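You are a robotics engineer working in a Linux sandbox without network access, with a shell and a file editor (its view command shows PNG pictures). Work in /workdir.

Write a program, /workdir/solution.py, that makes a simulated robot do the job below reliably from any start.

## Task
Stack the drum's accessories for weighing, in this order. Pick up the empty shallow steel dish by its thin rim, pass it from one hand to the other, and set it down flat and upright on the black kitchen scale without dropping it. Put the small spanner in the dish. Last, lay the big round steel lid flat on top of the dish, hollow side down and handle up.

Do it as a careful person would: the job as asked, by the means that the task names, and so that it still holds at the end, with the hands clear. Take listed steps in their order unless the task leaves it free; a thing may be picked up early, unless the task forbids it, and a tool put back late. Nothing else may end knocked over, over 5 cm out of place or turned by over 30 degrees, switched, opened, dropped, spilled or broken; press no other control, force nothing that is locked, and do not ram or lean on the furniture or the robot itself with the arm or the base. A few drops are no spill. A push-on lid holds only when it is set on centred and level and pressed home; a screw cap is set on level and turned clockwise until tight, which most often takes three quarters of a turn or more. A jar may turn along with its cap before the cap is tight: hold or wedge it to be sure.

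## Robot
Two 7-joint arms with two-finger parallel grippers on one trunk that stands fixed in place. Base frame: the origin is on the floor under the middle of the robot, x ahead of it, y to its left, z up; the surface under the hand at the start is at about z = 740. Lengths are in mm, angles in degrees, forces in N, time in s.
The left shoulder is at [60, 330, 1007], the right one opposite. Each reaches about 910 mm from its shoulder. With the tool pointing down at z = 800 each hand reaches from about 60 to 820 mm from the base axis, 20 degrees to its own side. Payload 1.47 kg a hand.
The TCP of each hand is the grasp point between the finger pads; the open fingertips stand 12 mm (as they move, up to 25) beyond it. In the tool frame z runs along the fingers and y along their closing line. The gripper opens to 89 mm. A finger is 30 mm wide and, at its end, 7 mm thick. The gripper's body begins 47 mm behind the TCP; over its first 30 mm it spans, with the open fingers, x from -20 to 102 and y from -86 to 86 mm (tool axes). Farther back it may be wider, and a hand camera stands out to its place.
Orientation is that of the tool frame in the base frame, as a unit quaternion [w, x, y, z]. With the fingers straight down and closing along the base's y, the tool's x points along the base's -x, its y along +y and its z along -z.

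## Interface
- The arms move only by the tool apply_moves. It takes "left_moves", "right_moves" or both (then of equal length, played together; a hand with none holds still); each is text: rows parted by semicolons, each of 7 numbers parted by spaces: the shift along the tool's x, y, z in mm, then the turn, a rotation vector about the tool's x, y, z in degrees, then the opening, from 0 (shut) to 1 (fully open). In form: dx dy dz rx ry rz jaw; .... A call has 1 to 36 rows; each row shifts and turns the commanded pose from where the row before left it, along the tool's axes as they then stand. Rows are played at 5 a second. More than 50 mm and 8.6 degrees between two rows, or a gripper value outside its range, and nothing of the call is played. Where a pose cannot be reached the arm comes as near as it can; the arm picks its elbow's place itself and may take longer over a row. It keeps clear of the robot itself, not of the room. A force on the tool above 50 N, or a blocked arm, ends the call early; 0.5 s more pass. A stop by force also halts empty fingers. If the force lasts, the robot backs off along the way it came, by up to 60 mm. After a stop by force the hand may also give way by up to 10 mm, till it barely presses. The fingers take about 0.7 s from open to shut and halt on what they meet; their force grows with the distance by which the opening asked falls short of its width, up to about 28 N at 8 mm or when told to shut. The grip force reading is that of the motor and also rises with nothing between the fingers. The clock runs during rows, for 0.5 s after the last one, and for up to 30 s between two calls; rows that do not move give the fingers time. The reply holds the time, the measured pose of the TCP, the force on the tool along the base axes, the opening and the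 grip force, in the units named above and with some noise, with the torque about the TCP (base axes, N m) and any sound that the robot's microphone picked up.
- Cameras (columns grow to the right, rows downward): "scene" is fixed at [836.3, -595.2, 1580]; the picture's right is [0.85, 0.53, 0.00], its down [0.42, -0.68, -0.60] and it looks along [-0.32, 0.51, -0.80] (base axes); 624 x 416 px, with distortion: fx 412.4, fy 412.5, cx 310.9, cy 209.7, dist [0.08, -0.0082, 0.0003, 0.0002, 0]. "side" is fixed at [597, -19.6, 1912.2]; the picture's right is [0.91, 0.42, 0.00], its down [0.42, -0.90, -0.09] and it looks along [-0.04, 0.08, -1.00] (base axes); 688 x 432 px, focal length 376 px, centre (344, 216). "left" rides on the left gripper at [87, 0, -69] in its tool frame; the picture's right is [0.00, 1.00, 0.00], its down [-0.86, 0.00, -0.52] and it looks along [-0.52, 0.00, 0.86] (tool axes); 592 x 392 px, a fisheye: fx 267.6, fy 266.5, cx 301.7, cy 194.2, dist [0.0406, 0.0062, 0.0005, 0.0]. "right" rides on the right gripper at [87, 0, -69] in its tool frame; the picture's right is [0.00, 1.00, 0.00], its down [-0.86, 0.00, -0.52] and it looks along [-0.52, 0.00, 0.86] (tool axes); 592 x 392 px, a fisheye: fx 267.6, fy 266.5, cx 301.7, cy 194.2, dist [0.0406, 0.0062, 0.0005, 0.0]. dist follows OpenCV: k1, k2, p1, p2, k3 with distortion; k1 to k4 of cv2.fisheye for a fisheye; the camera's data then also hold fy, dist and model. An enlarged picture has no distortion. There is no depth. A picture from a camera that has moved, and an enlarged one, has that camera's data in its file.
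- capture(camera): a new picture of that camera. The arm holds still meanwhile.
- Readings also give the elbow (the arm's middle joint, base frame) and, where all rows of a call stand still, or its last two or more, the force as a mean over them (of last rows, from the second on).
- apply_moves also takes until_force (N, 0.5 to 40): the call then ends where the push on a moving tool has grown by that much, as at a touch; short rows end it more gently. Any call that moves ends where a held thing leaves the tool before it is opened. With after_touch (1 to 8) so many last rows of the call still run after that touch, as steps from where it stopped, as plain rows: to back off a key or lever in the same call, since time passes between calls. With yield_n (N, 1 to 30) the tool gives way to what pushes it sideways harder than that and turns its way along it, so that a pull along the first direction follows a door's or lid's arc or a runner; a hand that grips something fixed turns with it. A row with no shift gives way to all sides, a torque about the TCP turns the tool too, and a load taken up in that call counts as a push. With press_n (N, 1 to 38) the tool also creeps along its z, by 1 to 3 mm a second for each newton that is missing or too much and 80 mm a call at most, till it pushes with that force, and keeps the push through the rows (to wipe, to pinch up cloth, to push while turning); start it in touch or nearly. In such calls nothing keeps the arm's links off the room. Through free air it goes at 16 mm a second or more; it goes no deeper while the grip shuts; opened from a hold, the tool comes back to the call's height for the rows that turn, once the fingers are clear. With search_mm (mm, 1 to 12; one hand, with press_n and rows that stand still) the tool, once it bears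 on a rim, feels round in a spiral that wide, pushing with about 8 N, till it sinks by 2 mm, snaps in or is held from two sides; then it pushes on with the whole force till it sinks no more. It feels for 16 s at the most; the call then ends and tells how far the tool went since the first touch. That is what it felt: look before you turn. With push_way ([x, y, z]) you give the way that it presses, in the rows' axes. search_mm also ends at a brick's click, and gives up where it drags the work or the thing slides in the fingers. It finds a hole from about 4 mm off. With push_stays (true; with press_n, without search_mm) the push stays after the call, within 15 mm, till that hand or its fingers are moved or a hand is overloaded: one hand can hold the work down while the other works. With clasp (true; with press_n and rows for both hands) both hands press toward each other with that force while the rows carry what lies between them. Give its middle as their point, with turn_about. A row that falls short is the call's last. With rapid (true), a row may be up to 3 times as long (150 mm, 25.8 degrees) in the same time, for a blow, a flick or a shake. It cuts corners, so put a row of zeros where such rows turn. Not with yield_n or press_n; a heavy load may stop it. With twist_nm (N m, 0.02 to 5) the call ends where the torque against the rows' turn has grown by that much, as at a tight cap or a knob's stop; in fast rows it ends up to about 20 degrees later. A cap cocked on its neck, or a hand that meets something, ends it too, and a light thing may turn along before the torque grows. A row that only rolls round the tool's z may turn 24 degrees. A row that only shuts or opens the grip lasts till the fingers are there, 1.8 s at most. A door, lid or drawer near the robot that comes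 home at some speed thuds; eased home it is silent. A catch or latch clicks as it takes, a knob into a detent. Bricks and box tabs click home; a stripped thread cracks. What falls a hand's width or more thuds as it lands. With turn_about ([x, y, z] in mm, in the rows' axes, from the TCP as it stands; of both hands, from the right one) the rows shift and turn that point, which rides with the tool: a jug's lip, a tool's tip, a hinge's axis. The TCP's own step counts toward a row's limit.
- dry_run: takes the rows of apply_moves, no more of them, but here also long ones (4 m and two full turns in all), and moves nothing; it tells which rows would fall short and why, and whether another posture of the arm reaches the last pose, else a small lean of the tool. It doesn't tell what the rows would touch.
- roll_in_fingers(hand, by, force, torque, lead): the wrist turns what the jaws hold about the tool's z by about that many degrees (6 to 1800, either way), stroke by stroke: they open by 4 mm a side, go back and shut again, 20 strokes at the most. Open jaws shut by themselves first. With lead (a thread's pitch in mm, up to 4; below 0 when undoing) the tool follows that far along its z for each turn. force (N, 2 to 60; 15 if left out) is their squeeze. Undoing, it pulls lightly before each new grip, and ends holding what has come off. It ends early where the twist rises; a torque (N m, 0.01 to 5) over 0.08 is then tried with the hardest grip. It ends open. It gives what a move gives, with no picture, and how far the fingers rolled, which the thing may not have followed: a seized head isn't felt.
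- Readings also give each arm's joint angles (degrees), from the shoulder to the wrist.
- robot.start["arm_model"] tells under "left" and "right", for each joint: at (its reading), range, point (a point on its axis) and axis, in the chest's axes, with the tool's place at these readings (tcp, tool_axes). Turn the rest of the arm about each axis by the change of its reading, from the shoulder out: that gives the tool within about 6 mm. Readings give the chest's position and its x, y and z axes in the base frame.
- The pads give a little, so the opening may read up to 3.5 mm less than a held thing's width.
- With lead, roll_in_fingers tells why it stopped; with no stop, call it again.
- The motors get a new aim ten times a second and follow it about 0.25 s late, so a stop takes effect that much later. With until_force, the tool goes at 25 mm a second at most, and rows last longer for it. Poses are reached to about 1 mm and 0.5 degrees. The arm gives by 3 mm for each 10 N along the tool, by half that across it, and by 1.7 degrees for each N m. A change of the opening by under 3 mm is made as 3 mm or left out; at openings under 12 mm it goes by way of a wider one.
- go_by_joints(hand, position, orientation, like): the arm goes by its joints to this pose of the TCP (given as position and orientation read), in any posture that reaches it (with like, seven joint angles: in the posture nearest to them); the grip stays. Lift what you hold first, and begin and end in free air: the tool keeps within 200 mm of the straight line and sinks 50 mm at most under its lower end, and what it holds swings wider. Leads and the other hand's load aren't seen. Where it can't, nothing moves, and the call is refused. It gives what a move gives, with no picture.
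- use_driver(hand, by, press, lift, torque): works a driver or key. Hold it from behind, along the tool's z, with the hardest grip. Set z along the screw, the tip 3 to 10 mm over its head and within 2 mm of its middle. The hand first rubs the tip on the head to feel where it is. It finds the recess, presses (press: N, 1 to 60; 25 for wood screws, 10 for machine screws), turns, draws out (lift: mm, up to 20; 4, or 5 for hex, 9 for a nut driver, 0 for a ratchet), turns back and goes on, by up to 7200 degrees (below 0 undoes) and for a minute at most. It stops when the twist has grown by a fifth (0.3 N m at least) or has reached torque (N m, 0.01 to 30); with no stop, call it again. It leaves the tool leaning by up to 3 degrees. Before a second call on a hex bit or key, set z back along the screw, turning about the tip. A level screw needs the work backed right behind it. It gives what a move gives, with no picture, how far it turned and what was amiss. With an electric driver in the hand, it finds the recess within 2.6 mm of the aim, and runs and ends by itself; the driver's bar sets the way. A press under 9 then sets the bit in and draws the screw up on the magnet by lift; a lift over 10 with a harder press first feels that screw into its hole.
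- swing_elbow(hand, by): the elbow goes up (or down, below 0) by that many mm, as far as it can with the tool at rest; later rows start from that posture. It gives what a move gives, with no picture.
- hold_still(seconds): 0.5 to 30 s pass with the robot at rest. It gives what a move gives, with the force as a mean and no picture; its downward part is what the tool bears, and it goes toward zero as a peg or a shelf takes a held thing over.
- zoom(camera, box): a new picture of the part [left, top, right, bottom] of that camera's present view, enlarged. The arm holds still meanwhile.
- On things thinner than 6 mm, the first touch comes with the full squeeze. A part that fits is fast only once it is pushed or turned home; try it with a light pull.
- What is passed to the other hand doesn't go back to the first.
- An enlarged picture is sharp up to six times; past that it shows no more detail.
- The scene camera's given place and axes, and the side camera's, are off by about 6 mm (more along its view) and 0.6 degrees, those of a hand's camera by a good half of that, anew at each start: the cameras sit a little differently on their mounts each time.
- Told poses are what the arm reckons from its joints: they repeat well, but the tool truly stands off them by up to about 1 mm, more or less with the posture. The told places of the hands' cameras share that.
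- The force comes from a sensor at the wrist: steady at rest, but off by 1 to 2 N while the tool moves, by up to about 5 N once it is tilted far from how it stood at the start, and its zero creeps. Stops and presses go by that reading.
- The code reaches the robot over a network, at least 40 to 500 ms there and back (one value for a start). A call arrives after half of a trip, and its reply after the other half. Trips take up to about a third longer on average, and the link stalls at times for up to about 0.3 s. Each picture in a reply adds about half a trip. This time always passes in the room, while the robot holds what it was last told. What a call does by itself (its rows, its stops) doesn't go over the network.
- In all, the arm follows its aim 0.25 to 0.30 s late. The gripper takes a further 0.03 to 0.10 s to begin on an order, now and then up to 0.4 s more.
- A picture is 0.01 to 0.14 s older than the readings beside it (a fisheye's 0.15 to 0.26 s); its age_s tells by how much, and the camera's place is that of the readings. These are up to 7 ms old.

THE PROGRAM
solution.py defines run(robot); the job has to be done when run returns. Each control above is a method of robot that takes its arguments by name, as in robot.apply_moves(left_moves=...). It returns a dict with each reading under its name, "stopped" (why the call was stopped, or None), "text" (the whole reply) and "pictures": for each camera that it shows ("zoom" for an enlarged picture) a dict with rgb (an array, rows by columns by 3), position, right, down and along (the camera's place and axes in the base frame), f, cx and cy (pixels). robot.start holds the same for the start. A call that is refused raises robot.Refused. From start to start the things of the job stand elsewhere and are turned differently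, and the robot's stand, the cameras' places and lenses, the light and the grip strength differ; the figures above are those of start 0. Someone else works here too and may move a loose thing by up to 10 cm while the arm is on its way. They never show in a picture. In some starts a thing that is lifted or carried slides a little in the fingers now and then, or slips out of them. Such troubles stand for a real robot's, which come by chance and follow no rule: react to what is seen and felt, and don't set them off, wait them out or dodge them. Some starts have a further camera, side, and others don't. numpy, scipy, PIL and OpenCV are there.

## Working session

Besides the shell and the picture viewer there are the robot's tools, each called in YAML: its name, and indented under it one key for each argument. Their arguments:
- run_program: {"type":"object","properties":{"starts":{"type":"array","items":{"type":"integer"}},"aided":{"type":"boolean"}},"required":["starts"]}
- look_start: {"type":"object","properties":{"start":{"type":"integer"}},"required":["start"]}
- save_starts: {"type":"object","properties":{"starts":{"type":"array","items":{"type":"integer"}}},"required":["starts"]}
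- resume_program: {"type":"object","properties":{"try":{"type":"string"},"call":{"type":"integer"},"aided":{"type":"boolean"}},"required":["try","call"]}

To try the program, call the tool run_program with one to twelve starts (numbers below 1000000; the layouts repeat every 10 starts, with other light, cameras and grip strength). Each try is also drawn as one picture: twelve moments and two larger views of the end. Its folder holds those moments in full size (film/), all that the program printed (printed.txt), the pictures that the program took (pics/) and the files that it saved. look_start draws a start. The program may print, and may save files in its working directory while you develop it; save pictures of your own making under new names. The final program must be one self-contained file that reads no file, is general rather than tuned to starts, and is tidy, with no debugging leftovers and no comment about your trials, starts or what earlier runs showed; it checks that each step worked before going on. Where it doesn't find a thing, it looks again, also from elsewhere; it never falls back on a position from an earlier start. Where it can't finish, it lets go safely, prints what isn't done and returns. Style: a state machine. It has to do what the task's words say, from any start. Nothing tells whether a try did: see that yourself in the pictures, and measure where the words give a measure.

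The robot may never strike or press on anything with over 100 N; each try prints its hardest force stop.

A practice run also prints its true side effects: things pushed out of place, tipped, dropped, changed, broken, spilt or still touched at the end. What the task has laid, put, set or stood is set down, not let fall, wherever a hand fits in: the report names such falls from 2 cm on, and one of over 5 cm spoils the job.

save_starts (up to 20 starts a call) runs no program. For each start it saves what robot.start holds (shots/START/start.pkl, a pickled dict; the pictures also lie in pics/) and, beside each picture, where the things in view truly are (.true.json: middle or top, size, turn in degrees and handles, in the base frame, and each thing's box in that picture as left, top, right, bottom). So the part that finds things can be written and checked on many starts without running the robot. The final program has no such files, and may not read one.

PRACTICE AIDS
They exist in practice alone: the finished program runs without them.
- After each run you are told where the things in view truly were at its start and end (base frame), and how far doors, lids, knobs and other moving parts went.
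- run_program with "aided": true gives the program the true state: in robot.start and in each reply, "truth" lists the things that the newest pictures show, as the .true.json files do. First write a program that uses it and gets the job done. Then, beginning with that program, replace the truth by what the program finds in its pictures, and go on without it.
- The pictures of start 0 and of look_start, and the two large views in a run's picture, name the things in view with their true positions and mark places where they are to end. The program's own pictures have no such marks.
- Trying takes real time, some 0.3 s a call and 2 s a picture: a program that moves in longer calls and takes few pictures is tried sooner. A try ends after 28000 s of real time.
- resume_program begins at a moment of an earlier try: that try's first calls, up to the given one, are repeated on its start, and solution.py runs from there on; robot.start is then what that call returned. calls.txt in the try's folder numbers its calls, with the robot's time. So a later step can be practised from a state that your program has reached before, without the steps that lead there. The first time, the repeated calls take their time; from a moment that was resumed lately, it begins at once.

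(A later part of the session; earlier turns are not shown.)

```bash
        self.set_down(self.taker, self.dish_place(), clearance=30)
        return State.CHECK_DISH

    def check_dish(self):
        self.find(DISH)
        if not self.dish_stands_well():
            return State.PICK_DISH
        return State.PICK_SPANNER

    def pick_spanner(self):
        arm = self.find(SPANNER)
        self.take(arm, SPANNER)
        self.lift(arm, 32)
        return State.PUT_SPANNER

    def put_spanner(self):
        arm, dish = self.holder, self.seen[DISH]
        outward = arm.way_to(dish.p)
        posture = dict(way=outward - arm.side * 90, tipped=turn(heading(outward - 90), 12))
        self.bring_beside(arm, dish.p + 20 * UP, DISH.radius + SPANNER.radius + 15)
        self.carry(arm, dish.p + 20 * UP, **posture)
        dish = self.look_at(arm, DISH)
        self.set_down(arm, dish.p + (SPANNER.height - DISH.depth) * UP, clearance=40, **posture)
        return State.CHECK_SPANNER

    def check_spanner(self):
        arm = self.find(DISH)
        if not self.dish_stands_well():
            return State.PICK_DISH
        for shift in ((0, 0, -30), (-60, arm.side * 60, -30), (-60, -arm.side * 50, -30)):
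            arm.hover(self.seen[DISH].p + shift)
            if SPANNER.lies_in(arm.look(), self.seen[DISH]):
                return State.PICK_LID
        return State.PICK_SPANNER

    def pick_lid(self):
        arm = self.find(LID)
        self.take(arm, LID)
        self.lift(arm, 32)
        return State.LAY_LID

    def lay_lid(self):
        arm = self.holder
        clearance = LID.height + 12
        self.bring_beside(arm, self.seen[DISH].p + clearance * UP, DISH.radius + LID.radius + 30)
        self.find(DISH).park()
        place = self.seen[DISH].p + LID.over_dish * UP
        self.set_down(arm, place, clearance, way=arm.way_to(place))
        return State.CHECK_LID

    def check_lid(self):
        self.find(LID)
        lid, dish = self.seen[LID], self.seen[DISH]
        if lid.tilt > 4 or level_gap(lid.p, dish.p) > 12 or abs(lid.p[2] - dish.p[2] - LID.over_dish) > 7:
            return State.PICK_LID
        return State.CLEAR_HANDS

    def clear_hands(self):
        for arm in self.body.arms:
            arm.park()
        return State.DONE

    # ---- finding

    def dish_place(self):
        """Where the middle of the dish's rim belongs."""
        return at_height(self.seen[SCALE].apply(SCALE.pan), TABLE + SCALE.height + DISH.height)

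    def dish_stands_well(self):
        dish, place = self.seen[DISH], self.dish_place()
        return dish.tilt < 4 and level_gap(dish.p, place) < 18 and abs(dish.p[2] - place[2]) < 7

    def is_plausible(self, thing, pose):
        """Reflections in the lid can look like the smaller things."""
        return thing is LID or LID not in self.seen or level_gap(pose.p, self.seen[LID].p) > LID.radius

    def sightings(self, thing, views):
        """Where these pictures seem to show the thing on the table, the likeliest first."""
        found = [(thing.score(view, pose), pose)
                 for view in views for pose in thing.sightings(view, TABLE, *WORK_AREA)]
        poses = []
        for _, pose in sorted(found, key=lambda pair: -pair[0]):
            if self.is_plausible(thing, pose) and all(level_gap(pose.p, other.p) > 60 for other in poses):
                poses.append(pose)
        return poses

    def likely_poses(self, thing):
        """Where it was last seen, then where the fixed cameras see it, then all over the table."""
        if thing in self.seen:
            yield self.seen[thing]
        cameras = [camera for camera in ("scene", "side") if camera in self.body.robot.start["pictures"]]
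        yield from self.sightings(thing, [self.body.view(camera) for camera in cameras])[:3]
        for y in (-130, -390, 130, 390):
            for x in (470, 670):
                yield Pose((x, y, TABLE + thing.height))

    def find(self, thing, arm=None):
        """See the thing from above, with the given arm or the nearer free one; returns the arm."""
        arms = [arm] if arm else [arm for arm in self.body.arms if not arm.load]
        for guess in self.likely_poses(thing):
            arm = min(arms, key=lambda arm: level_gap(arm.shoulder, guess.p))
            if not arm.other.load:
                arm.other.park()
            crowding = max(0, HAND_SPACING - arm.side * (guess.p[1] - arm.other.pose.p[1]))
            arm.hover(guess.p + (0, arm.side * crowding, 0))
            pose = thing.spot(arm.look(), guess)
            if pose and self.is_plausible(thing, pose):
                self.seen[thing] = pose
                return arm
        raise Setback(f"the {thing.name} is nowhere to be seen")

    def look_at(self, arm, thing):
        pose = thing.spot(arm.look(), self.seen[thing])
        if pose is None:
            raise Setback(f"the {thing.name} is not to be seen where it was")
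        self.seen[thing] = pose
        return pose

    def look_in_hand(self, arm):
        """Measure how the load sits in the fingers; one that can't be made out is put down."""
        thing = arm.load
        pose = thing.spot_in_hand(arm.look(), arm.pose, arm.hold)
        if pose is None:
            self.put_down_here(arm)
            raise Setback(f"the {thing.name} did not sit well in the hand")
        arm.hold = arm.pose.inverse() @ pose
        self.seen[thing] = pose

    # ---- handling

    @property
    def holder(self):
        return next((arm for arm in self.body.arms if arm.load), None)

    def take(self, arm, thing, **options):
        """Put the fingers round the thing, looking before and after, and shut them."""
        arm.move(thing.grip(self.seen[thing], arm, **options).backed(50), opening=thing.opening)
        grip = thing.grip(self.look_at(arm, thing), arm, **options)
        arm.move(grip.backed(45))
        if arm.feel(grip, step=5, force=4):
            raise Setback("the fingers met something")
        if thing is SPANNER and not arm.feel(grip.backed(-18), step=0.8, force=2):
            raise Setback("nothing was felt under the spanner")
        now = thing.grip(self.look_at(arm, thing), arm, **options)
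        if level_gap(now.p, grip.p) > 5 or abs(wrap(now.yaw - grip.yaw, 180)) > 6:
            raise Setback(f"the {thing.name} has moved")
        arm.set_fingers(thing.widths[1])
        arm.set_fingers(0)
        if not arm.fits(thing):
            raise Setback(f"the fingers did not shut on the {thing.name}")
        arm.load, arm.hold = thing, arm.pose.inverse() @ self.seen[thing]

    def lift(self, arm, height):
        arm.move(arm.pose.shifted(height * UP), step=8)
        self.look_in_hand(arm)

    def carry(self, arm, place, way=None, tipped=np.eye(3)):
        """Bring the load to a place, level or tipped from level, with the hand's camera toward `way`."""
        yaw = (arm.pose @ arm.hold).yaw + (0 if way is None else way - arm.pose.yaw)
        thing = arm.load
        try:
            arm.move(Pose(place, tipped @ turn(UP, yaw)) @ arm.hold.inverse(), step=22)
        finally:
            self.seen[thing] = arm.pose @ arm.hold

    def bring_beside(self, arm, point, distance):
        """Carry the load low to this distance from the point, and raise it there to the point's height."""
        load = self.seen[arm.load].p
        away = load - point if level_gap(load, point) > 50 else arm.rest.p - point
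        beside = point + distance * heading(bearing(away))
        self.carry(arm, at_height(beside, load[2]))
        self.carry(arm, beside)

    def set_down(self, arm, place, clearance, **posture):
        """Centre the load above its place, lower it till it is felt to rest there, and let go."""
        thing, above = arm.load, place + clearance * UP
        self.carry(arm, above, **posture)
        self.look_in_hand(arm)
        self.carry(arm, above, **posture)
        top = arm.pose
        touched = (arm.feel(top.shifted((8 - clearance) * UP), step=4, force=4)
                   or arm.feel(top.shifted((-10 - clearance) * UP), step=1.2, force=2.5))
        if not touched or abs(top.p[2] - arm.pose.p[2] - clearance) > 8:
            arm.move(top, step=8)
            raise Setback(f"the {thing.name} did not come to rest at the right height")
        self.seen[thing] = arm.pose @ arm.hold
        self.release(arm)

    def release(self, arm):
        thing, arm.load = arm.load, None
        arm.set_fingers(thing.widths[1] + 2)
        arm.set_fingers(0.85 * thing.opening)
        arm.withdraw()

    def put_down_here(self, arm):
        arm.feel(arm.pose.shifted(-120 * UP), step=2, force=3)
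        self.release(arm)

    # ---- after a setback

    def regroup(self):
        """Open the empty hands and draw them out of the way."""
        for arm in self.body.arms:
            try:
                if not arm.load:
                    arm.set_fingers(max(arm.opening, 28))
                    arm.park()
            except Setback as setback:
                print(f"While drawing back, {setback}.")

    def give_up(self, state):
        try:
            if self.holder:
                self.put_down_here(self.holder)
        except Setback as setback:
            print(f"While letting go, {setback}.")
        self.regroup()
        states = list(State)
        print("Not done: " + "; ".join(step.value for step in states[states.index(state):-2]) + ".")


def run(robot):
    Job(robot).run()
EOF
cat > dev/wrap.py <<'EOF'


# ======== development wrapper ========
import pickle, time
_NAMES={'dish':'steel parts dish','lid':'drum lid','spanner':'spanner','scale':'kitchen scale'}
class _Spy:
    def __init__(s,robot):
        s.r=robot; s.start=robot.start; s.Refused=robot.Refused; s.log=[]; s.T={}; s.clock=0; s.keep('start',{},robot.start)
    def keep(s,name,kw,r):
        for t in r.get('truth',[]): s.T[t['name']]=t
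        s.clock=r.get('clock',s.clock)
        e=dict(r); e['pictures']={c:dict({k:v for k,v in p.items() if k!='rgb'},png=cv2.imencode('.png',p['rgb'])[1].tobytes()) for c,p in r.get('pictures',{}).items()}
        s.log.append((name,kw,e))
    def __getattr__(s,name):
        def call(**kw):
            try: r=getattr(s.r,name)(**kw)
            except s.Refused as e: s.log.append((name,kw,str(e))); _say('REFUSED',name,e); raise
            s.keep(name,kw,r)
            if name!='capture':
                extra=[l for l in r['text'].split('\n') if not l.startswith(('left_','right_','chest','clock','left joints allow','right joints allow'))]
                if extra and 'changed by as much' not in str(extra): _say('   !',name,str(extra)[:200])
            return r
        return call
_LINES=[]
def _say(*a): _LINES.append('[%d %.0fs] '%(len(_spy.log)-1,_spy.clock)+' '.join(str(x) for x in a))
def _true(th):
    t=_spy.T.get(_NAMES[th.name])
    if not t: return None
    c=np.array(t['centre'])
    return {'dish':Pose(c+21*UP),'lid':Pose(c-9.3*UP,turn(UP,t['yaw'])),'spanner':Pose(c+UP,turn(UP,t['yaw'])),'scale':Pose(c+9*UP,turn(UP,t['yaw']))@Pose((0,-86,0))}[th.name],t
def _trace(obj,name,fmt):
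    f=getattr(obj,name)
    def g(*a,**k):
        try: r=f(*a,**k)
        except Setback as e:
            if not getattr(e,'told',0): e.told=1; _say('SETBACK',e)
            raise
        m=fmt(r,*a,**k)
        if m: _say(m)
        return r
    setattr(obj,name,g)
def _seen(th,kind):
    def fmt(r,view,*a):
        exp=a[0] if kind=='spot' else a[0]@a[1]
        tr=_true(th)
        if r is None: return f'   {kind} {th.name} NONE'+(f' true {tr[0].p} tilt {tr[1]["tilt"]}' if tr else '')
        sc=th.faint.support(view,r,slack=1.0) if th is SPANNER and kind=='held' else th.score(view,r)
        m=f'   {kind} {th.name} score {sc:.2f} at {r.p} yaw {r.yaw:.0f} tilt {r.tilt:.1f} change {np.linalg.norm(r.p-exp.p):.1f}'
        if kind=='held': m+=f' hold {a[0].inverse().apply(r.p)}'
        if tr: m+=f' ERR {r.p-tr[0].p} {wrap(r.yaw-tr[0].yaw,180) if th is not DISH else 0:.1f} truetilt {tr[1]["tilt"]}'
        return m
    return fmt
def _arm(kind):
    def fmt(r,arm,goal=None,*a,**k):
        d=arm.pose.step_to(goal) if isinstance(goal,Pose) else np.zeros(6)
        return f'   {kind} {arm.name} {r if r is not None else ""} {arm.pose.p} off {np.linalg.norm(d[:3]):.1f}/{np.linalg.norm(d[3:]):.1f} w {arm.width} F {arm.reading("force")} q {np.round(arm.reading("joint angles")).astype(int)}'
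    return fmt
def _install():
    np.set_printoptions(precision=1,suppress=True,linewidth=200)
    for th in (SCALE,DISH,SPANNER,LID): _trace(th,'spot',_seen(th,'spot')); _trace(th,'spot_in_hand',_seen(th,'held'))
    _trace(SPANNER,'score_in_dish',lambda r,*a:f'   in_dish {r:.2f}')
    for n in('move','feel','park','set_fingers'): _trace(Arm,n,_arm(n))
    _trace(Job,'sightings',lambda r,job,th,views:f'   sightings {th.name} {[p.p[:2].round().tolist() for p in r]}')
    for st in State:
        if st is not State.DONE: _trace(Job,st.name.lower(),lambda r,job:f'-> {r.name}')
def run(robot):
    global _spy
    _spy=_Spy(robot); _install()
    try: Job(_spy).run()
    finally:
        pickle.dump(_spy.log,open('calls.pkl','wb')); open('trace.txt','w').write('\n'.join(_LINES)+'\n')
EOF
python3 - <<'EOF'
s=open('/workdir/src/c_things.py').read()
s=s.replace('''    def lies_in(self, view, dish):
        """Whether the picture shows''','''    def score_in_dish(self, view, dish):
        """How well the picture shows''').replace("for pose in poses) > 0.71","for pose in poses)")
open('/workdir/src/c_things.py','w').write(s)
s=open('/workdir/src/e_job.py').read()
s=s.replace("SPANNER.lies_in(arm.look(), self.seen[DISH]):","SPANNER.score_in_dish(arm.look(), self.seen[DISH]) > 0.71:")
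open('/workdir/src/e_job.py','w').write(s)
EOF
cat > dev/build.sh <<'EOF'
#!/bin/bash
cd /workdir; cat src/*.py > solution.py; [ "$1" = dev ] && cat dev/wrap.py >> solution.py; python3 -c "import ast;ast.parse(open('solution.py').read())"; wc -l solution.py
EOF
chmod +x dev/build.sh; dev/build.sh dev
cat > dev/t13.py <<'EOF'
from data import *
for f in sorted(glob.glob('/workdir/src/[de]*.py')): exec(compile(open(f).read(),f,'exec'))
class R: pass
for i in range(int(sys.argv[1]),int(sys.argv[2])):
    r=R(); r.start=start(i); T=start_truth(i); j=Job(r); t0=time.time()
    V=[j.body.view(c,r.start['pictures'][c]) for c in sys.argv[3].split(',') if c in r.start['pictures']]; out=[]
    for th in (SCALE,DISH,LID,SPANNER):
        S=j.sightings(th,V)
        if S: j.seen[th]=S[0]
        out.append(th.name+' '+' '.join('%.0f(%.2f)'%(level_gap(p.p,true_pose(T,th).p),max(th.score(v,p) for v in V)) for p in S))
    print(i,' | '.join(out),'%.0fs'%(time.time()-t0),flush=True)
EOF
(python3 dev/t13.py 20 40 left,right > dev/o1.txt &  python3 dev/t13.py 20 40 scene,side > dev/o2.txt; wait); cat dev/o1.txt dev/o2.txt
```

```text
1073 solution.py
20 scale 3(0.94) | dish 5(0.91) | lid 6(0.98) 306(0.73) | spanner 3(0.91) 10s
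20 scale 3(0.97) | dish 12(0.89) | lid 7(0.95) | spanner 3(0.93) 9sTraceback (most recent call last):
  File "/workdir/dev/t13.py", line 10, in <module>
    out.append(th.name+' '+' '.join('%.0f(%.2f)'%(level_gap(p.p,true_pose(T,th).p),max(th.score(v,p) for v in V)) for p in S))
                           ~~~~~~~~^^^^^^^^^^^^^^^^^^^^^^^^^^^^^^^^^^^^^^^^^^^^^^^^^^^^^^^^^^^^^^^^^^^^^^^^^^^^^^^^^^^^^^^^^^
  File "/workdir/dev/t13.py", line 10, in <genexpr>
    out.append(th.name+' '+' '.join('%.0f(%.2f)'%(level_gap(p.p,true_pose(T,th).p),max(th.score(v,p) for v in V)) for p in S))
                                                                ~~~~~~~~~^^^^^^
  File "/workdir/dev/data.py", line 27, in true_pose
    t=T['kitchen scale']; return Pose(np.array(t['centre'])+9*UP,turn(UP,t['yaw']))@Pose((0,-86,0))
      ~^^^^^^^^^^^^^^^^^
KeyError: 'kitchen scale'
Traceback (most recent call last):
  File "/workdir/dev/t13.py", line 10, in <module>
    out.append(th.name+' '+' '.join('%.0f(%.2f)'%(level_gap(p.p,true_pose(T,th).p),max(th.score(v,p) for v in V)) for p in S))
                           ~~~~~~~~^^^^^^^^^^^^^^^^^^^^^^^^^^^^^^^^^^^^^^^^^^^^^^^^^^^^^^^^^^^^^^^^^^^^^^^^^^^^^^^^^^^^^^^^^^
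  File "/workdir/dev/t13.py", line 10, in <genexpr>
    out.append(th.name+' '+' '.join('%.0f(%.2f)'%(level_gap(p.p,true_pose(T,th).p),max(th.score(v,p) for v in V)) for p in S))
                                                                ~~~~~~~~~^^^^^^
  File "/workdir/dev/data.py", line 27, in true_pose
    t=T['kitchen scale']; return Pose(np.array(t['centre'])+9*UP,turn(UP,t['yaw']))@Pose((0,-86,0))
      ~^^^^^^^^^^^^^^^^^
KeyError: 'kitchen scale'
```

```bash
cd /workdir && wc -l src/* dev/wrap.py; ls shots/21 shots/21/pics shots/22/pics; cat shots/21/pics/*scene.true.json | head -c 600; df -h /workdir | tail -1
```

```text
   18 src/0_head.py
  103 src/a_geometry.py
  153 src/b_view.py
  266 src/c_things.py
  154 src/d_arms.py
  308 src/e_job.py
   71 dev/wrap.py
 1073 total
shots/21:
pics
start.pkl

shots/21/pics:
000_left.json
000_left.png
000_left.true.json
000_right.json
000_right.png
000_right.true.json
000_scene.json
000_scene.png
000_scene.true.json
000_side.json
000_side.png
000_side.true.json

shots/22/pics:
000_left.json
000_left.png
000_left.true.json
000_right.json
000_right.png
000_right.true.json
000_scene.json
000_scene.png
000_scene.true.json
000_side.json
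000_side.png
000_side.true.json
{"time_s": 0.0, "things": [{"name": "steel parts dish", "centre": [608.0, -322.0, 761.0], "size": [150.0, 146.0, 42.0], "yaw": -142.0, "tilt": 0, "foot_top_z": [740.0, 782.0], "box": [156, 261, 233, 333]}, {"name": "kitchen scale pan", "top": [708.0, -40.0, 758.0], "size": [146.0, 140.0], "yaw": -90.0}, {"name": "spanner", "centre": [442.0, -168.0, 743.0], "size": [118.0, 18.0, 6.0], "yaw": 94.0, "tilt": 1, "foot_top_z": [739.0, 746.0], "handles": [[442.0, -167.0, 743.0]], "box": [228, 206, 277, 226]}, {"name": "drum lid", "centre": [600.0, 330.0, 772.0], "size": [274.0, 274.0, 65.0], "yaw": -/dev/vda        252G  1.9G   80G   3% /
```

run_program:
  starts: [0,3,7]
  aided: true

```text
start 0: the program ran to its end; ended at 182 s after 102 calls; force stops 0; side effects: none; picture: runs/008_start0/film.png
truly, at the start (base frame, mm): steel parts dish middle [619.0, -304.0, 761.0], turned -60.0 degrees; kitchen scale pan top [708.0, 10.0, 758.0], turned -90.0 degrees; spanner middle [542.0, 94.0, 743.0], turned 80.0 degrees; drum lid middle [569.0, 398.0, 772.0], turned -120.0 degrees; kitchen scale tare button middle [604.0, -45.0, 759.0], slid to -0.0 (shut 0.0, open 2.0); kitchen scale middle [690.0, 10.0, 749.0], turned -90.0 degrees
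truly, at the end (base frame, mm): steel parts dish middle [710.0, 3.0, 779.0], turned -12.0 degrees; kitchen scale pan top [708.0, 10.0, 758.0], turned -90.0 degrees; spanner middle [709.0, 3.0, 775.0], turned 63.0 degrees; drum lid middle [711.0, 1.0, 811.0], turned 153.0 degrees; kitchen scale tare button middle [604.0, -45.0, 759.0], slid to -0.0 (shut 0.0, open 2.0)
truly, parts that move: kitchen scale tare button slides from 0 (shut) to 2 (open) mm: -0 at the start, -0 to -0 on the way, -0 at the end
The dish is on the scale, with the spanner in it and the lid on top.

start 3: the program ran to its end; ended at 226 s after 103 calls; force stops 0; side effects: none; picture: runs/008_start3/film.png
truly, at the start (base frame, mm): steel parts dish middle [441.0, -353.0, 761.0], turned 110.0 degrees; kitchen scale pan top [608.0, -40.0, 758.0], turned -90.0 degrees; spanner middle [378.0, -16.0, 743.0], turned 17.0 degrees; drum lid middle [456.0, 392.0, 772.0], turned 100.0 degrees; kitchen scale tare button middle [504.0, -95.0, 759.0], slid to -0.0 (shut 0.0, open 2.0); kitchen scale middle [590.0, -40.0, 749.0], turned -90.0 degrees
truly, at the end (base frame, mm): steel parts dish middle [610.0, -44.0, 779.0], turned 154.0 degrees; kitchen scale pan top [608.0, -40.0, 758.0], turned -90.0 degrees; spanner middle [610.0, -44.0, 775.0], turned 118.0 degrees; drum lid middle [610.0, -45.0, 811.0], turned -34.0 degrees; kitchen scale tare button middle [504.0, -95.0, 759.0], slid to -0.0 (shut 0.0, open 2.0); washer middle [811.0, -373.0, 760.0], turned -90.0 degrees; kitchen scale middle [590.0, -40.0, 749.0], turned -90.0 degrees; washer middle [808.0, -297.0, 760.0], turned -90.0 degrees; wide washer middle [822.0, -345.0, 766.0], turned -88.0 degrees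; polishing cloth middle [693.0, -632.0, 741.0], its own corners [[604.0, -560.0, 742.0], [621.0, -717.0, 741.0], [778.0, -702.0, 741.0], [761.0, -546.0, 741.0]], 100% lying open; washer middle [830.0, -313.0, 768.0], turned -90.0 degrees
truly, parts that move: kitchen scale tare button slides from 0 (shut) to 2 (open) mm: -0 at the start, -0 to -0 on the way, -0 at the end
The dish is on the scale, with the spanner in it and the lid on top.

start 7: the program ran to its end; ended at 540 s after 264 calls; force stops 0; side effects: none; picture: runs/008_start7/film.png
truly, at the start (base frame, mm): steel parts dish middle [484.0, -379.0, 761.0], turned 170.0 degrees; kitchen scale pan top [658.0, -40.0, 758.0], turned -90.0 degrees; spanner middle [563.0, -218.0, 743.0], turned -92.0 degrees; drum lid middle [516.0, 407.0, 772.0], turned -107.0 degrees; kitchen scale tare button middle [554.0, -95.0, 759.0], slid to -0.0 (shut 0.0, open 2.0); kitchen scale middle [640.0, -40.0, 749.0], turned -90.0 degrees; polishing cloth middle [743.0, -632.0, 741.0], its own corners [[654.0, -560.0, 742.0], [671.0, -716.0, 741.0], [828.0, -702.0, 741.0], [811.0, -546.0, 741.0]], 100% lying open
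truly, at the end (base frame, mm): steel parts dish middle [655.0, -45.0, 779.0], turned -142.0 degrees; kitchen scale pan top [658.0, -40.0, 758.0], turned -90.0 degrees; spanner middle [655.0, -43.0, 775.0], turned -63.0 degrees; drum lid middle [510.0, 415.0, 772.0], turned -110.0 degrees; kitchen scale tare button middle [554.0, -95.0, 759.0], slid to -0.0 (shut 0.0, open 2.0)
truly, parts that move: kitchen scale tare button slides from 0 (shut) to 2 (open) mm: -0 at the start, -0 to -0 on the way, -0 at the end
Could not pick up the dish: the dish has moved.
Could not pick up the lid: the lid did not sit well in the hand.
Could not pick up the lid: the lid did not sit well in the hand.
Could not pick up the lid: the lid did not sit well in the hand.
Could not pick up the lid: the lid did not sit well in the hand.
Could not pick up the lid: the lid did not sit well in the hand.
Could not pick up the lid: the lid did not sit well in the hand.
Could not pick up the lid: the lid did not sit well in the hand.
Could not pick up the lid: the lid is not to be seen where it was.
Could not pick up the lid: the lid did not sit well in the hand.
Could not pick up the lid: the lid is not to be seen where it was.
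Not done: pick up the lid; lay the lid on the dish; check the lid.
```

```bash
cd /workdir && cat runs/008_start0/trace.txt | cut -c1-170; grep -n "lid" runs/008_start7/trace.txt | head -20 | cut -c1-170
```

```text
[0 0s]    sightings scale [[605.0, 10.0]]
[0 0s]    sightings dish [[614.0, -303.0]]
[0 0s]    sightings lid [[567.0, 393.0], [725.0, 652.0]]
[0 0s]    sightings spanner [[542.0, 93.0], [653.0, 583.0], [421.0, -188.0]]
[1 14s]    park left  [ 450.1  370.2 1000.1] off 0.0/0.0 w 88.8 F [0.1, 0.2, -0.6] q [  0 -16  -6 128  -2  68  -5]
[2 17s]    park right  [ 449.3 -370.   999.9] off 0.0/0.0 w 88.8 F [0.0, 0.1, 0.0] q [ -2 -16  -4 128  -1  68  -5]
[2 17s]    park right  [ 449.3 -370.   999.9] off 0.0/0.0 w 88.8 F [0.0, 0.1, 0.0] q [ -2 -16  -4 128  -1  68  -5]
[3 20s]    move left  [554.8  40.7 944.4] off 1.6/0.3 w 88.8 F [0.2, 0.1, -0.1] q [ 18  10  13 115  -4  38   3]
[4 20s]    spot scale score 0.96 at [603.5  10.7 760.2] yaw -90 tilt 0.1 change 2.1 ERR [-0.5  0.7  2.2] 0.2 truetilt 0
[4 20s] -> PICK_DISH
[5 22s]    park left  [ 449.8  370.4 1000.1] off 0.0/0.0 w 88.8 F [-0.3, 0.1, 0.1] q [ -1 -16  -5 128  -1  68  -5]
[6 24s]    move right  [ 553.5 -305.9  972.8] off 0.4/0.3 w 88.8 F [0.6, 0.2, 0.2] q [  2  -7   1 130   0  39   0]
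[7 24s]    spot dish score 0.89 at [ 617.5 -305.   783.4] yaw 0 tilt 2.8 change 5.8 ERR [-1.5 -1.   1.4] 0.0 truetilt 0
[8 27s]    move right  [ 552.6 -367.2  828.4] off 1.5/0.4 w 36.0 F [0.4, 0.5, -0.1] q [ -5  10  -2 134  36  25   6]
[9 27s]    spot dish score 0.89 at [ 570.5 -343.   781.6] yaw 0 tilt 0.3 change 60.5 ERR [ 1.5  0.  -0.4] 0.0 truetilt 0
[10 29s]    move right  [ 510.3 -404.   823.7] off 1.3/0.3 w 36.0 F [0.2, 0.5, -0.2] q [-10   7  -4 138  38  29  -1]
[11 32s]    feel right False [ 520.4 -393.2  780.2] off 0.5/0.1 w 36.0 F [0.1, 0.7, -0.1] q [-10  15  -1 136  45  24  -6]
[12 32s]    spot dish score 0.93 at [ 568.4 -344.8  780.5] yaw 0 tilt 0.3 change 3.0 ERR [-0.6 -1.8 -1.5] 0.0 truetilt 0
[13 34s]    set_fingers right  [ 520.3 -393.4  780.3] off 0.0/0.0 w 9.9 F [-0.1, 0.3, -0.2] q [-10  15  -1 136  45  24  -6]
[14 36s]    set_fingers right  [ 519.3 -393.4  780.5] off 0.0/0.0 w 6.0 F [0.0, 0.5, -0.3] q [ -9  15  -1 136  44  24  -6]
[15 39s]    move right  [ 519.4 -393.4  815.8] off 0.3/0.0 w 6.0 F [0.0, 0.5, -3.1] q [ -8   9  -3 137  38  28   1]
[16 39s]    held dish score 0.90 at [ 568.7 -343.6  816.3] yaw -0 tilt 0.4 change 1.4 hold [ -0.4 -66.2  23.2] ERR [-1.3 -1.6 -1.7] 0.0 truetilt 0
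[16 39s] -> PASS_DISH
[17 42s]    move right  [ 627.8 -207.3  816.1] off 1.7/0.6 w 6.0 F [0.0, 0.4, -3.3] q [ 10  24   0 117  28  25  31]
[18 46s]    move right  [708.  -59.9 839.8] off 1.2/0.3 w 6.0 F [-0.9, 0.6, -3.3] q [12 50  8 67 15 58 10]
[19 46s]    held dish score 0.79 at [708.1  11.2 839.6] yaw 45 tilt 0.3 change 1.5 hold [ -0.2 -66.7  24.6] ERR [ 0.1 -0.8 -2.4] 0.0 truetilt 0
[20 49s]    move left  [707.2 116.  931.8] off 1.1/0.3 w 88.8 F [0.0, 0.3, -0.3] q [ 9 42  5 66 17 69  7]
[21 51s]    move left  [708.4  99.8 886.2] off 0.9/0.4 w 36.0 F [0.0, 0.0, -0.1] q [10 44  6 69 18 62  6]
[22 51s]    spot dish score 0.84 at [708.   13.9 841.8] yaw 45 tilt 0.2 change 3.5 ERR [ 0.   1.9 -0.2] 0.0 truetilt 0
[23 53s]    move left  [708.5 100.9 883.1] off 0.6/0.2 w 36.0 F [-0.1, 0.1, -0.1] q [10 45  6 68 17 63  7]
[24 56s]    feel left False [708.1  85.2 840.3] off 0.4/0.2 w 36.0 F [0.0, 0.3, 0.1] q [11 49  6 70 18 58  6]
[25 56s]    spot dish score 0.79 at [707.9  13.  841.3] yaw 45 tilt 0.4 change 1.0 ERR [-0.1  1.  -0.7] 0.0 truetilt 0
[26 58s]    set_fingers left  [708.2  85.2 840.5] off 0.0/0.0 w 9.7 F [0.3, 0.2, 0.0] q [11 49  6 69 17 58  6]
[27 59s]    set_fingers left  [708.2  84.7 840.5] off 0.0/0.0 w 6.0 F [0.6, -1.3, 0.0] q [11 49  6 69 18 58  6]
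[28 60s]    set_fingers right  [708.7 -60.1 839.1] off 0.0/0.0 w 12.0 F [-0.8, 0.7, -0.2] q [12 51  8 66 15 58 10]
[29 61s]    set_fingers right  [708.7 -60.1 838.9] off 0.0/0.0 w 30.8 F [-0.7, 0.7, -0.2] q [12 51  8 66 15 58 10]
[30 63s]    move right  [709.1 -78.9 891.1] off 0.6/0.0 w 30.8 F [-0.7, 0.7, -0.4] q [10 47  8 65 15 64 10]
[31 65s]    move right  [708.7 -78.8 920.2] off 0.5/0.0 w 30.8 F [-0.7, 0.7, -0.4] q [10 46  8 62 15 68 11]
[31 65s] -> SET_DISH
[32 67s]    move right  [ 544.9 -209.8  945.4] off 0.5/0.2 w 88.3 F [0.4, 0.4, -0.2] q [  9  -4   4 131   0  35  -1]
[33 67s]    spot scale score 0.89 at [605.4   5.  760.5] yaw -90 tilt 0.1 change 6.0 ERR [ 1.4 -5.   2.5] -0.2 truetilt 0
[34 70s]    move left  [710.2  76.7 830.4] off 1.1/0.1 w 6.0 F [0.2, 0.2, -0.3] q [12 50  6 68 17 57  7]
[35 70s]    held dish score 0.89 at [709.4   5.4 830. ] yaw 45 tilt 0.2 change 1.0 hold [-0.5 66.9 24.6] ERR [-0.6  0.4 -1. ] 0.0 truetilt 1
[36 71s]    move left  [709.9  75.3 830.1] off 0.8/0.2 w 6.0 F [0.2, 0.1, 0.0] q [12 50  6 68 17 57  7]
[37 74s]    feel left False [710.2  75.1 808.7] off 0.7/0.4 w 6.0 F [0.2, 0.2, 0.0] q [12 52  6 69 18 55  6]
[38 77s]    feel left True [710.3  75.2 798.7] off 8.6/0.3 w 6.0 F [0.2, 0.2, 0.2] q [12 53  6 69 18 54  6]
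[39 79s]    set_fingers left  [710.3  75.3 797.5] off 0.0/0.0 w 12.0 F [0.2, 0.0, -0.3] q [12 53  7 69 18 54  5]
[40 80s]    set_fingers left  [710.3  75.3 797.5] off 0.0/0.0 w 30.8 F [0.3, 0.1, -0.2] q [12 53  7 69 18 54  5]
[41 82s]    move left  [709.8  94.5 849.7] off 0.8/0.1 w 30.8 F [0.1, -0.1, -0.2] q [10 48  7 70 18 59  5]
[42 84s]    move left  [710.   93.7 919.1] off 1.2/0.5 w 30.8 F [0.1, -0.2, -0.2] q [10 44  6 64 16 68  9]
[42 84s] -> CHECK_DISH
[43 86s]    park right  [ 449.8 -370.1  999.9] off 0.0/0.0 w 88.3 F [0.0, 0.2, 0.2] q [  0 -16  -5 128  -2  68  -5]
[44 88s]    move left  [655.6  31.5 985.4] off 1.5/0.2 w 88.8 F [0.1, 0.0, -0.1] q [23 25  4 87 -3 50  2]
[45 88s]    spot dish score 0.90 at [708.8   4.9 801.5] yaw 45 tilt 1.6 change 3.2 ERR [-1.2  1.9  1.5] 0.0 truetilt 0
[45 88s] -> PICK_SPANNER
[45 88s]    park right  [ 450.1 -369.8  999.8] off 0.0/0.0 w 88.3 F [0.0, 0.3, 0.0] q [  0 -16  -5 128  -2  68  -5]
[46 91s]    move left  [488.5 120.3 929.8] off 1.1/0.1 w 88.8 F [0.3, 0.2, -0.1] q [ 21  -7   5 137   1  32  -1]
[47 91s]    spot spanner score 0.97 at [541.5  95.1 745.4] yaw 80 tilt 0.1 change 2.1 ERR [-0.5  1.1  1.4] -0.5 truetilt 1
[48 94s]    move left  [541.2  93.8 821.7] off 1.4/0.2 w 24.4 F [-0.1, 0.1, -0.1] q [ 20  23   7 112  -3  45 -72]
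[49 94s]    spot spanner score 0.97 at [543.   95.1 742.5] yaw 80 tilt 0.2 change 3.2 ERR [ 1.   1.1 -1.5] -0.4 truetilt 1
[50 96s]    move left  [543.   96.4 814.1] off 1.4/0.2 w 24.4 F [0.2, 0.1, -0.1] q [ 20  24   6 112  -3  44 -72]
[51 99s]    feel left False [542.4  94.6 767.8] off 1.1/0.5 w 24.4 F [0.2, 0.1, 0.0] q [ 21  30   6 112  -5  38 -71]
[52 101s]    feel left True [542.8  94.6 765.1] off 14.6/0.5 w 24.4 F [0.3, 0.0, 0.5] q [ 21  30   6 112  -5  38 -71]
[53 101s]    spot spanner score 0.96 at [542.7  95.6 741.1] yaw 80 tilt 0.7 change 1.5 ERR [ 0.7  1.6 -2.9] -0.3 truetilt 1
[54 102s]    set_fingers left  [542.7  94.7 765.2] off 0.0/0.0 w 14.4 F [0.0, 0.0, -0.1] q [ 21  30   6 112  -5  38 -71]
[55 104s]    set_fingers left  [542.7  94.7 765.2] off 0.0/0.0 w 8.8 F [0.0, -0.1, 0.0] q [ 21  30   6 112  -5  38 -71]
[56 106s]    move left  [542.4  95.1 797.7] off 0.7/0.1 w 8.8 F [0.0, 0.1, -0.7] q [ 20  26   6 112  -5  42 -71]
[57 106s]    held spanner score 0.94 at [544.1  96.2 772.7] yaw 79 tilt 0.6 change 1.9 hold [-1.2 -1.4 25. ] ERR [ 2.1  2.2 -3.3] -1.2 truetilt 1
[57 106s] -> PUT_SPANNER
[58 108s]    move left  [577.1  75.8 797.4] off 0.5/0.1 w 8.8 F [-0.1, 0.0, -0.4] q [ 20  32   7 102  -5  46 -71]
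[59 109s]    move left  [577.6  76.5 846.7] off 0.6/0.1 w 8.8 F [0.1, 0.0, -0.7] q [ 20  28   7 100  -4  52 -72]
[60 112s]    move left  [703.    6.8 844.9] off 0.9/0.2 w 8.8 F [-0.1, 0.1, -0.5] q [ 20  49  10  69  -9  51 -86]
[61 112s]    spot dish score 0.91 at [711.    3.6 800.1] yaw 45 tilt 0.5 change 2.9 ERR [1.  0.6 0.1] 0.0 truetilt 0
[62 114s]    move left  [704.    5.9 839.2] off 0.7/0.2 w 8.8 F [0.0, 0.3, -0.3] q [ 20  50  10  68  -9  50 -86]
[63 114s]    held spanner score 0.91 at [709.9   2.8 813.4] yaw 63 tilt 12.2 change 2.0 hold [-0.1 -1.2 26.6] ERR [ 2.9 -0.2 -4.6] -1.0 truetilt 12
[64 116s]    move left  [705.6   7.  841.2] off 0.7/0.4 w 8.8 F [0.1, -0.1, -0.4] q [ 19  50  11  68  -8  51 -87]
[65 119s]    feel left False [706.3   6.6 808.3] off 1.2/0.0 w 8.8 F [0.1, 0.1, -0.3] q [ 19  53  11  69  -8  47 -87]
[66 122s]    feel left True [705.6   7.  801.1] off 9.9/0.1 w 8.8 F [0.0, 0.0, 0.4] q [ 19  53  11  69  -8  47 -87]
[67 123s]    set_fingers left  [705.6   6.9 801.1] off 0.0/0.0 w 16.0 F [-0.1, -0.1, -0.3] q [ 19  53  11  69  -8  47 -87]
[68 124s]    set_fingers left  [705.6   6.9 801.1] off 0.0/0.0 w 20.0 F [0.2, -0.2, -0.3] q [ 19  53  11  69  -8  47 -87]
[69 126s]    move left  [696.5  13.6 855.2] off 0.4/0.0 w 20.0 F [0.1, -0.1, -0.5] q [ 18  46  12  72  -8  50 -87]
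[70 127s]    move left  [696.6  14.4 919.9] off 0.8/0.0 w 20.0 F [0.0, -0.1, -0.4] q [ 18  43  12  67  -7  59 -87]
[70 127s] -> CHECK_SPANNER
[70 127s]    park right  [ 450.2 -369.8  999.8] off 0.0/0.0 w 88.3 F [-0.4, 0.1, -0.1] q [  0 -16  -5 128  -2  68  -5]
[71 131s]    move left  [657.4  30.1 986. ] off 0.7/0.2 w 88.8 F [0.1, 0.2, -0.3] q [29 25 -3 86  2 51 -1]
[72 131s]    spot dish score 0.90 at [708.8   5.1 800.9] yaw 45 tilt 1.0 change 2.8 ERR [-1.2  2.1  0.9] 0.0 truetilt 0
[73 133s]    move left  [655.2  31.9 956.3] off 0.3/0.2 w 88.8 F [0.3, 0.2, -0.1] q [28 26 -2 90  2 46 -1]
[74 133s]    in_dish 0.85
[74 133s] -> PICK_LID
[74 133s]    park right  [ 450.2 -369.8  999.8] off 0.0/0.0 w 88.3 F [-0.4, 0.2, 0.0] q [  0 -16  -5 128  -2  68  -5]
[75 138s]    move left  [508.4 387.1 949.8] off 2.4/0.3 w 88.8 F [0.0, -0.1, 0.2] q [ 14 -14 -21 140  -9  35   6]
[76 138s]    spot lid score 0.95 at [566.6 397.4 764.2] yaw 61 tilt 1.1 change 4.4 ERR [-2.4 -0.6  1.5] 0.6 truetilt 0
[77 141s]    move left  [557.3 380.2 855.9] off 0.6/0.3 w 44.8 F [-0.2, 0.1, -0.1] q [ 11  10 -13 129 -25  35  79]
[78 141s]    spot lid score 0.96 at [567.8 397.9 762.5] yaw 60 tilt 0.4 change 2.2 ERR [-1.2 -0.1 -0.2] -0.4 truetilt 0
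[79 142s]    move left  [559.7 383.6 849.8] off 0.8/0.3 w 44.8 F [-0.2, 0.0, 0.1] q [ 10  11 -12 128 -23  34  76]
[80 146s]    feel left False [567.  396.6 807.2] off 0.8/0.4 w 44.8 F [-0.2, 0.3, -0.1] q [  9  18 -13 127 -24  28  76]
[81 146s]    spot lid score 0.95 at [568.3 398.2 762.4] yaw 59 tilt 0.4 change 0.6 ERR [-0.7  0.2 -0.3] -0.6 truetilt 0
[82 147s]    set_fingers left  [566.8 396.5 807.1] off 0.0/0.0 w 13.6 F [-0.1, 0.1, 0.2] q [  9  18 -13 127 -24  28  76]
[83 148s]    set_fingers left  [567.  396.4 807.3] off 0.0/0.0 w 9.7 F [0.8, -0.5, 0.3] q [  9  18 -13 127 -24  28  76]
[84 150s]    move left  [567.3 396.1 839.1] off 0.5/0.2 w 9.7 F [-0.2, 0.1, -3.3] q [  9  14 -13 126 -22  33  74]
[85 150s]    held lid score 0.90 at [567.8 398.  794.4] yaw 59 tilt 0.4 change 0.9 hold [-11.6  -0.3  43.2] ERR [-0.2  0.  -0.3] -0.8 truetilt 0
[85 150s] -> LAY_LID
[86 154s]    move left  [625.8 229.4 838.6] off 1.3/0.4 w 9.7 F [0.0, 0.2, -3.3] q [ 21  26  -7 107 -21  45  89]
[87 155s]    move left  [627.  231.1 880.4] off 1.0/0.4 w 9.7 F [-0.1, 0.1, -3.5] q [ 21  22  -6 104 -19  51  87]
[88 159s]    move right  [654.1 -72.7 986.7] off 0.7/0.2 w 88.3 F [0.2, 0.3, -0.1] q [16 21  9 92 -5 49  3]
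[89 159s]    spot dish score 0.88 at [710.3   0.5 801.6] yaw 45 tilt 1.4 change 4.9 ERR [ 0.3 -2.5  1.6] 0.0 truetilt 0
[90 160s]    park right  [ 449.8 -370.6 1000.3] off 0.0/0.0 w 88.3 F [-0.1, 0.1, 0.0] q [ -1 -17  -5 128  -1  68  -5]
[91 165s]    move left  [706.9   1.4 882.5] off 1.5/0.3 w 9.7 F [0.3, 0.3, -3.2] q [ 15  44  18  74 -18  46   9]
[92 165s]    held lid score 0.92 at [709.4   0.3 837.7] yaw -27 tilt 0.1 change 0.6 hold [-11.2   0.2  43.4] ERR [ 0.4  0.3 -1. ] -0.4 truetilt 0
[93 167s]    move left  [707.9   0.8 883.3] off 0.7/0.3 w 9.7 F [-0.1, 0.2, -3.4] q [ 15  45  18  73 -18  46  10]
[94 169s]    feel left False [707.4   1.7 856.5] off 1.0/0.0 w 9.7 F [0.1, 0.3, -3.3] q [ 15  46  17  75 -18  43  10]
[95 173s]    feel left True [708.5   1.6 846.3] off 8.1/0.1 w 9.7 F [0.2, 0.0, -2.2] q [ 15  48  17  75 -18  42  10]
[96 174s]    set_fingers left  [708.4   1.6 846.2] off 0.0/0.0 w 16.0 F [0.1, 0.3, -0.1] q [ 15  48  17  75 -18  42  10]
[97 175s]    set_fingers left  [708.4   1.6 846.1] off 0.0/0.0 w 37.9 F [0.0, 0.1, -0.1] q [ 15  48  17  75 -18  42  10]
[98 177s]    move left  [692.9   8.8 898.2] off 0.6/0.1 w 37.9 F [0.2, 0.3, -0.2] q [ 14  40  18  79 -17  46  10]
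[99 178s]    move left  [693.    8.3 920.9] off 1.0/0.1 w 37.9 F [0.4, 0.2, -0.4] q [ 14  39  19  77 -16  49   9]
[99 178s] -> CHECK_LID
[99 178s]    park right  [ 449.9 -370.5 1000. ] off 0.0/0.0 w 88.3 F [-0.3, 0.2, -0.1] q [ -1 -16  -5 128  -1  68  -5]
[100 180s]    move left  [656.5  28.  986.1] off 1.0/0.2 w 88.3 F [0.5, 0.1, -0.1] q [ 11  27  21  86 -12  52   7]
[101 180s]    spot lid score 0.97 at [709.5   1.9 803.3] yaw 152 tilt 0.2 change 2.5 ERR [-1.5  0.9  1.6] -1.4 truetilt 0
[101 180s] -> CLEAR_HANDS
[102 182s]    park left  [449.7 370.1 999.8] off 0.0/0.0 w 88.3 F [0.5, 0.5, -0.3] q [ -3 -16  -2 128   0  68  -5]
[102 182s]    park right  [ 450.  -370.2  999.9] off 0.0/0.0 w 88.3 F [-0.2, 0.2, -0.1] q [ -1 -16  -5 128  -1  68  -5]
[102 182s] -> DONE
3:[0 0s]    sightings lid [[517.0, 401.0]]
107:[88 184s]    spot lid score 0.88 at [515.2 407.6 764.5] yaw 73 tilt 0.8 change 7.1 ERR [-0.8  0.6  1.8] -0.2 truetilt 0
109:[90 189s]    spot lid score 0.89 at [515.1 407.5 763. ] yaw 72 tilt 0.2 change 1.5 ERR [-0.9  0.5  0.3] -0.8 truetilt 0
112:[93 195s]    spot lid score 0.63 at [515.8 407.8 762.8] yaw 73 tilt 0.4 change 0.7 ERR [-0.2  0.8  0.1] -0.4 truetilt 0
116:[97 202s]    held lid NONE true [515.  408.  794.7] tilt 0
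122:[102 216s] SETBACK the lid did not sit well in the hand
129:[107 223s]    spot lid score 0.88 at [514.4 409.4 764.4] yaw 71 tilt 0.4 change 2.7 ERR [-0.6  1.4  1.7] -1.2 truetilt 0
131:[109 227s]    spot lid score 0.89 at [513.9 408.3 762.9] yaw 72 tilt 0.2 change 1.9 ERR [-1.1  0.3  0.2] -0.2 truetilt 0
134:[112 233s]    spot lid score 0.73 at [514.6 408.6 762.6] yaw 71 tilt 0.5 change 0.8 ERR [-0.4  0.6 -0.1] -1.0 truetilt 0
138:[116 240s]    held lid NONE true [514.  409.  794.7] tilt 0
144:[121 254s] SETBACK the lid did not sit well in the hand
151:[126 261s]    spot lid score 0.87 at [512.8 411.3 764.6] yaw 71 tilt 1.3 change 3.8 ERR [-1.2  2.3  1.9] -0.5 truetilt 0
153:[128 266s]    spot lid score 0.89 at [513.1 409.5 763.2] yaw 72 tilt 0.1 change 2.3 ERR [-0.9  0.5  0.5] 0.8 truetilt 0
156:[131 272s]    spot lid score 0.78 at [514.  409.1 762.7] yaw 71 tilt 0.4 change 1.1 ERR [-0.   0.1 -0. ] -0.0 truetilt 0
160:[135 278s]    held lid NONE true [512.  409.  794.7] tilt 0
166:[140 292s] SETBACK the lid did not sit well in the hand
173:[145 300s]    spot lid score 0.86 at [512.1 411.7 764.3] yaw 71 tilt 0.7 change 3.6 ERR [-0.9  1.7  1.6] -0.8 truetilt 0
175:[147 304s]    spot lid score 0.89 at [512.  410.3 763.1] yaw 71 tilt 0.1 change 1.9 ERR [-1.   0.3  0.4] -0.6 truetilt 0
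178:[150 310s]    spot lid score 0.75 at [512.6 410.3 763.1] yaw 71 tilt 0.3 change 0.7 ERR [-0.4  0.3  0.4] -0.6 truetilt 0
182:[154 317s]    held lid NONE true [512.  410.  794.7] tilt 0
```

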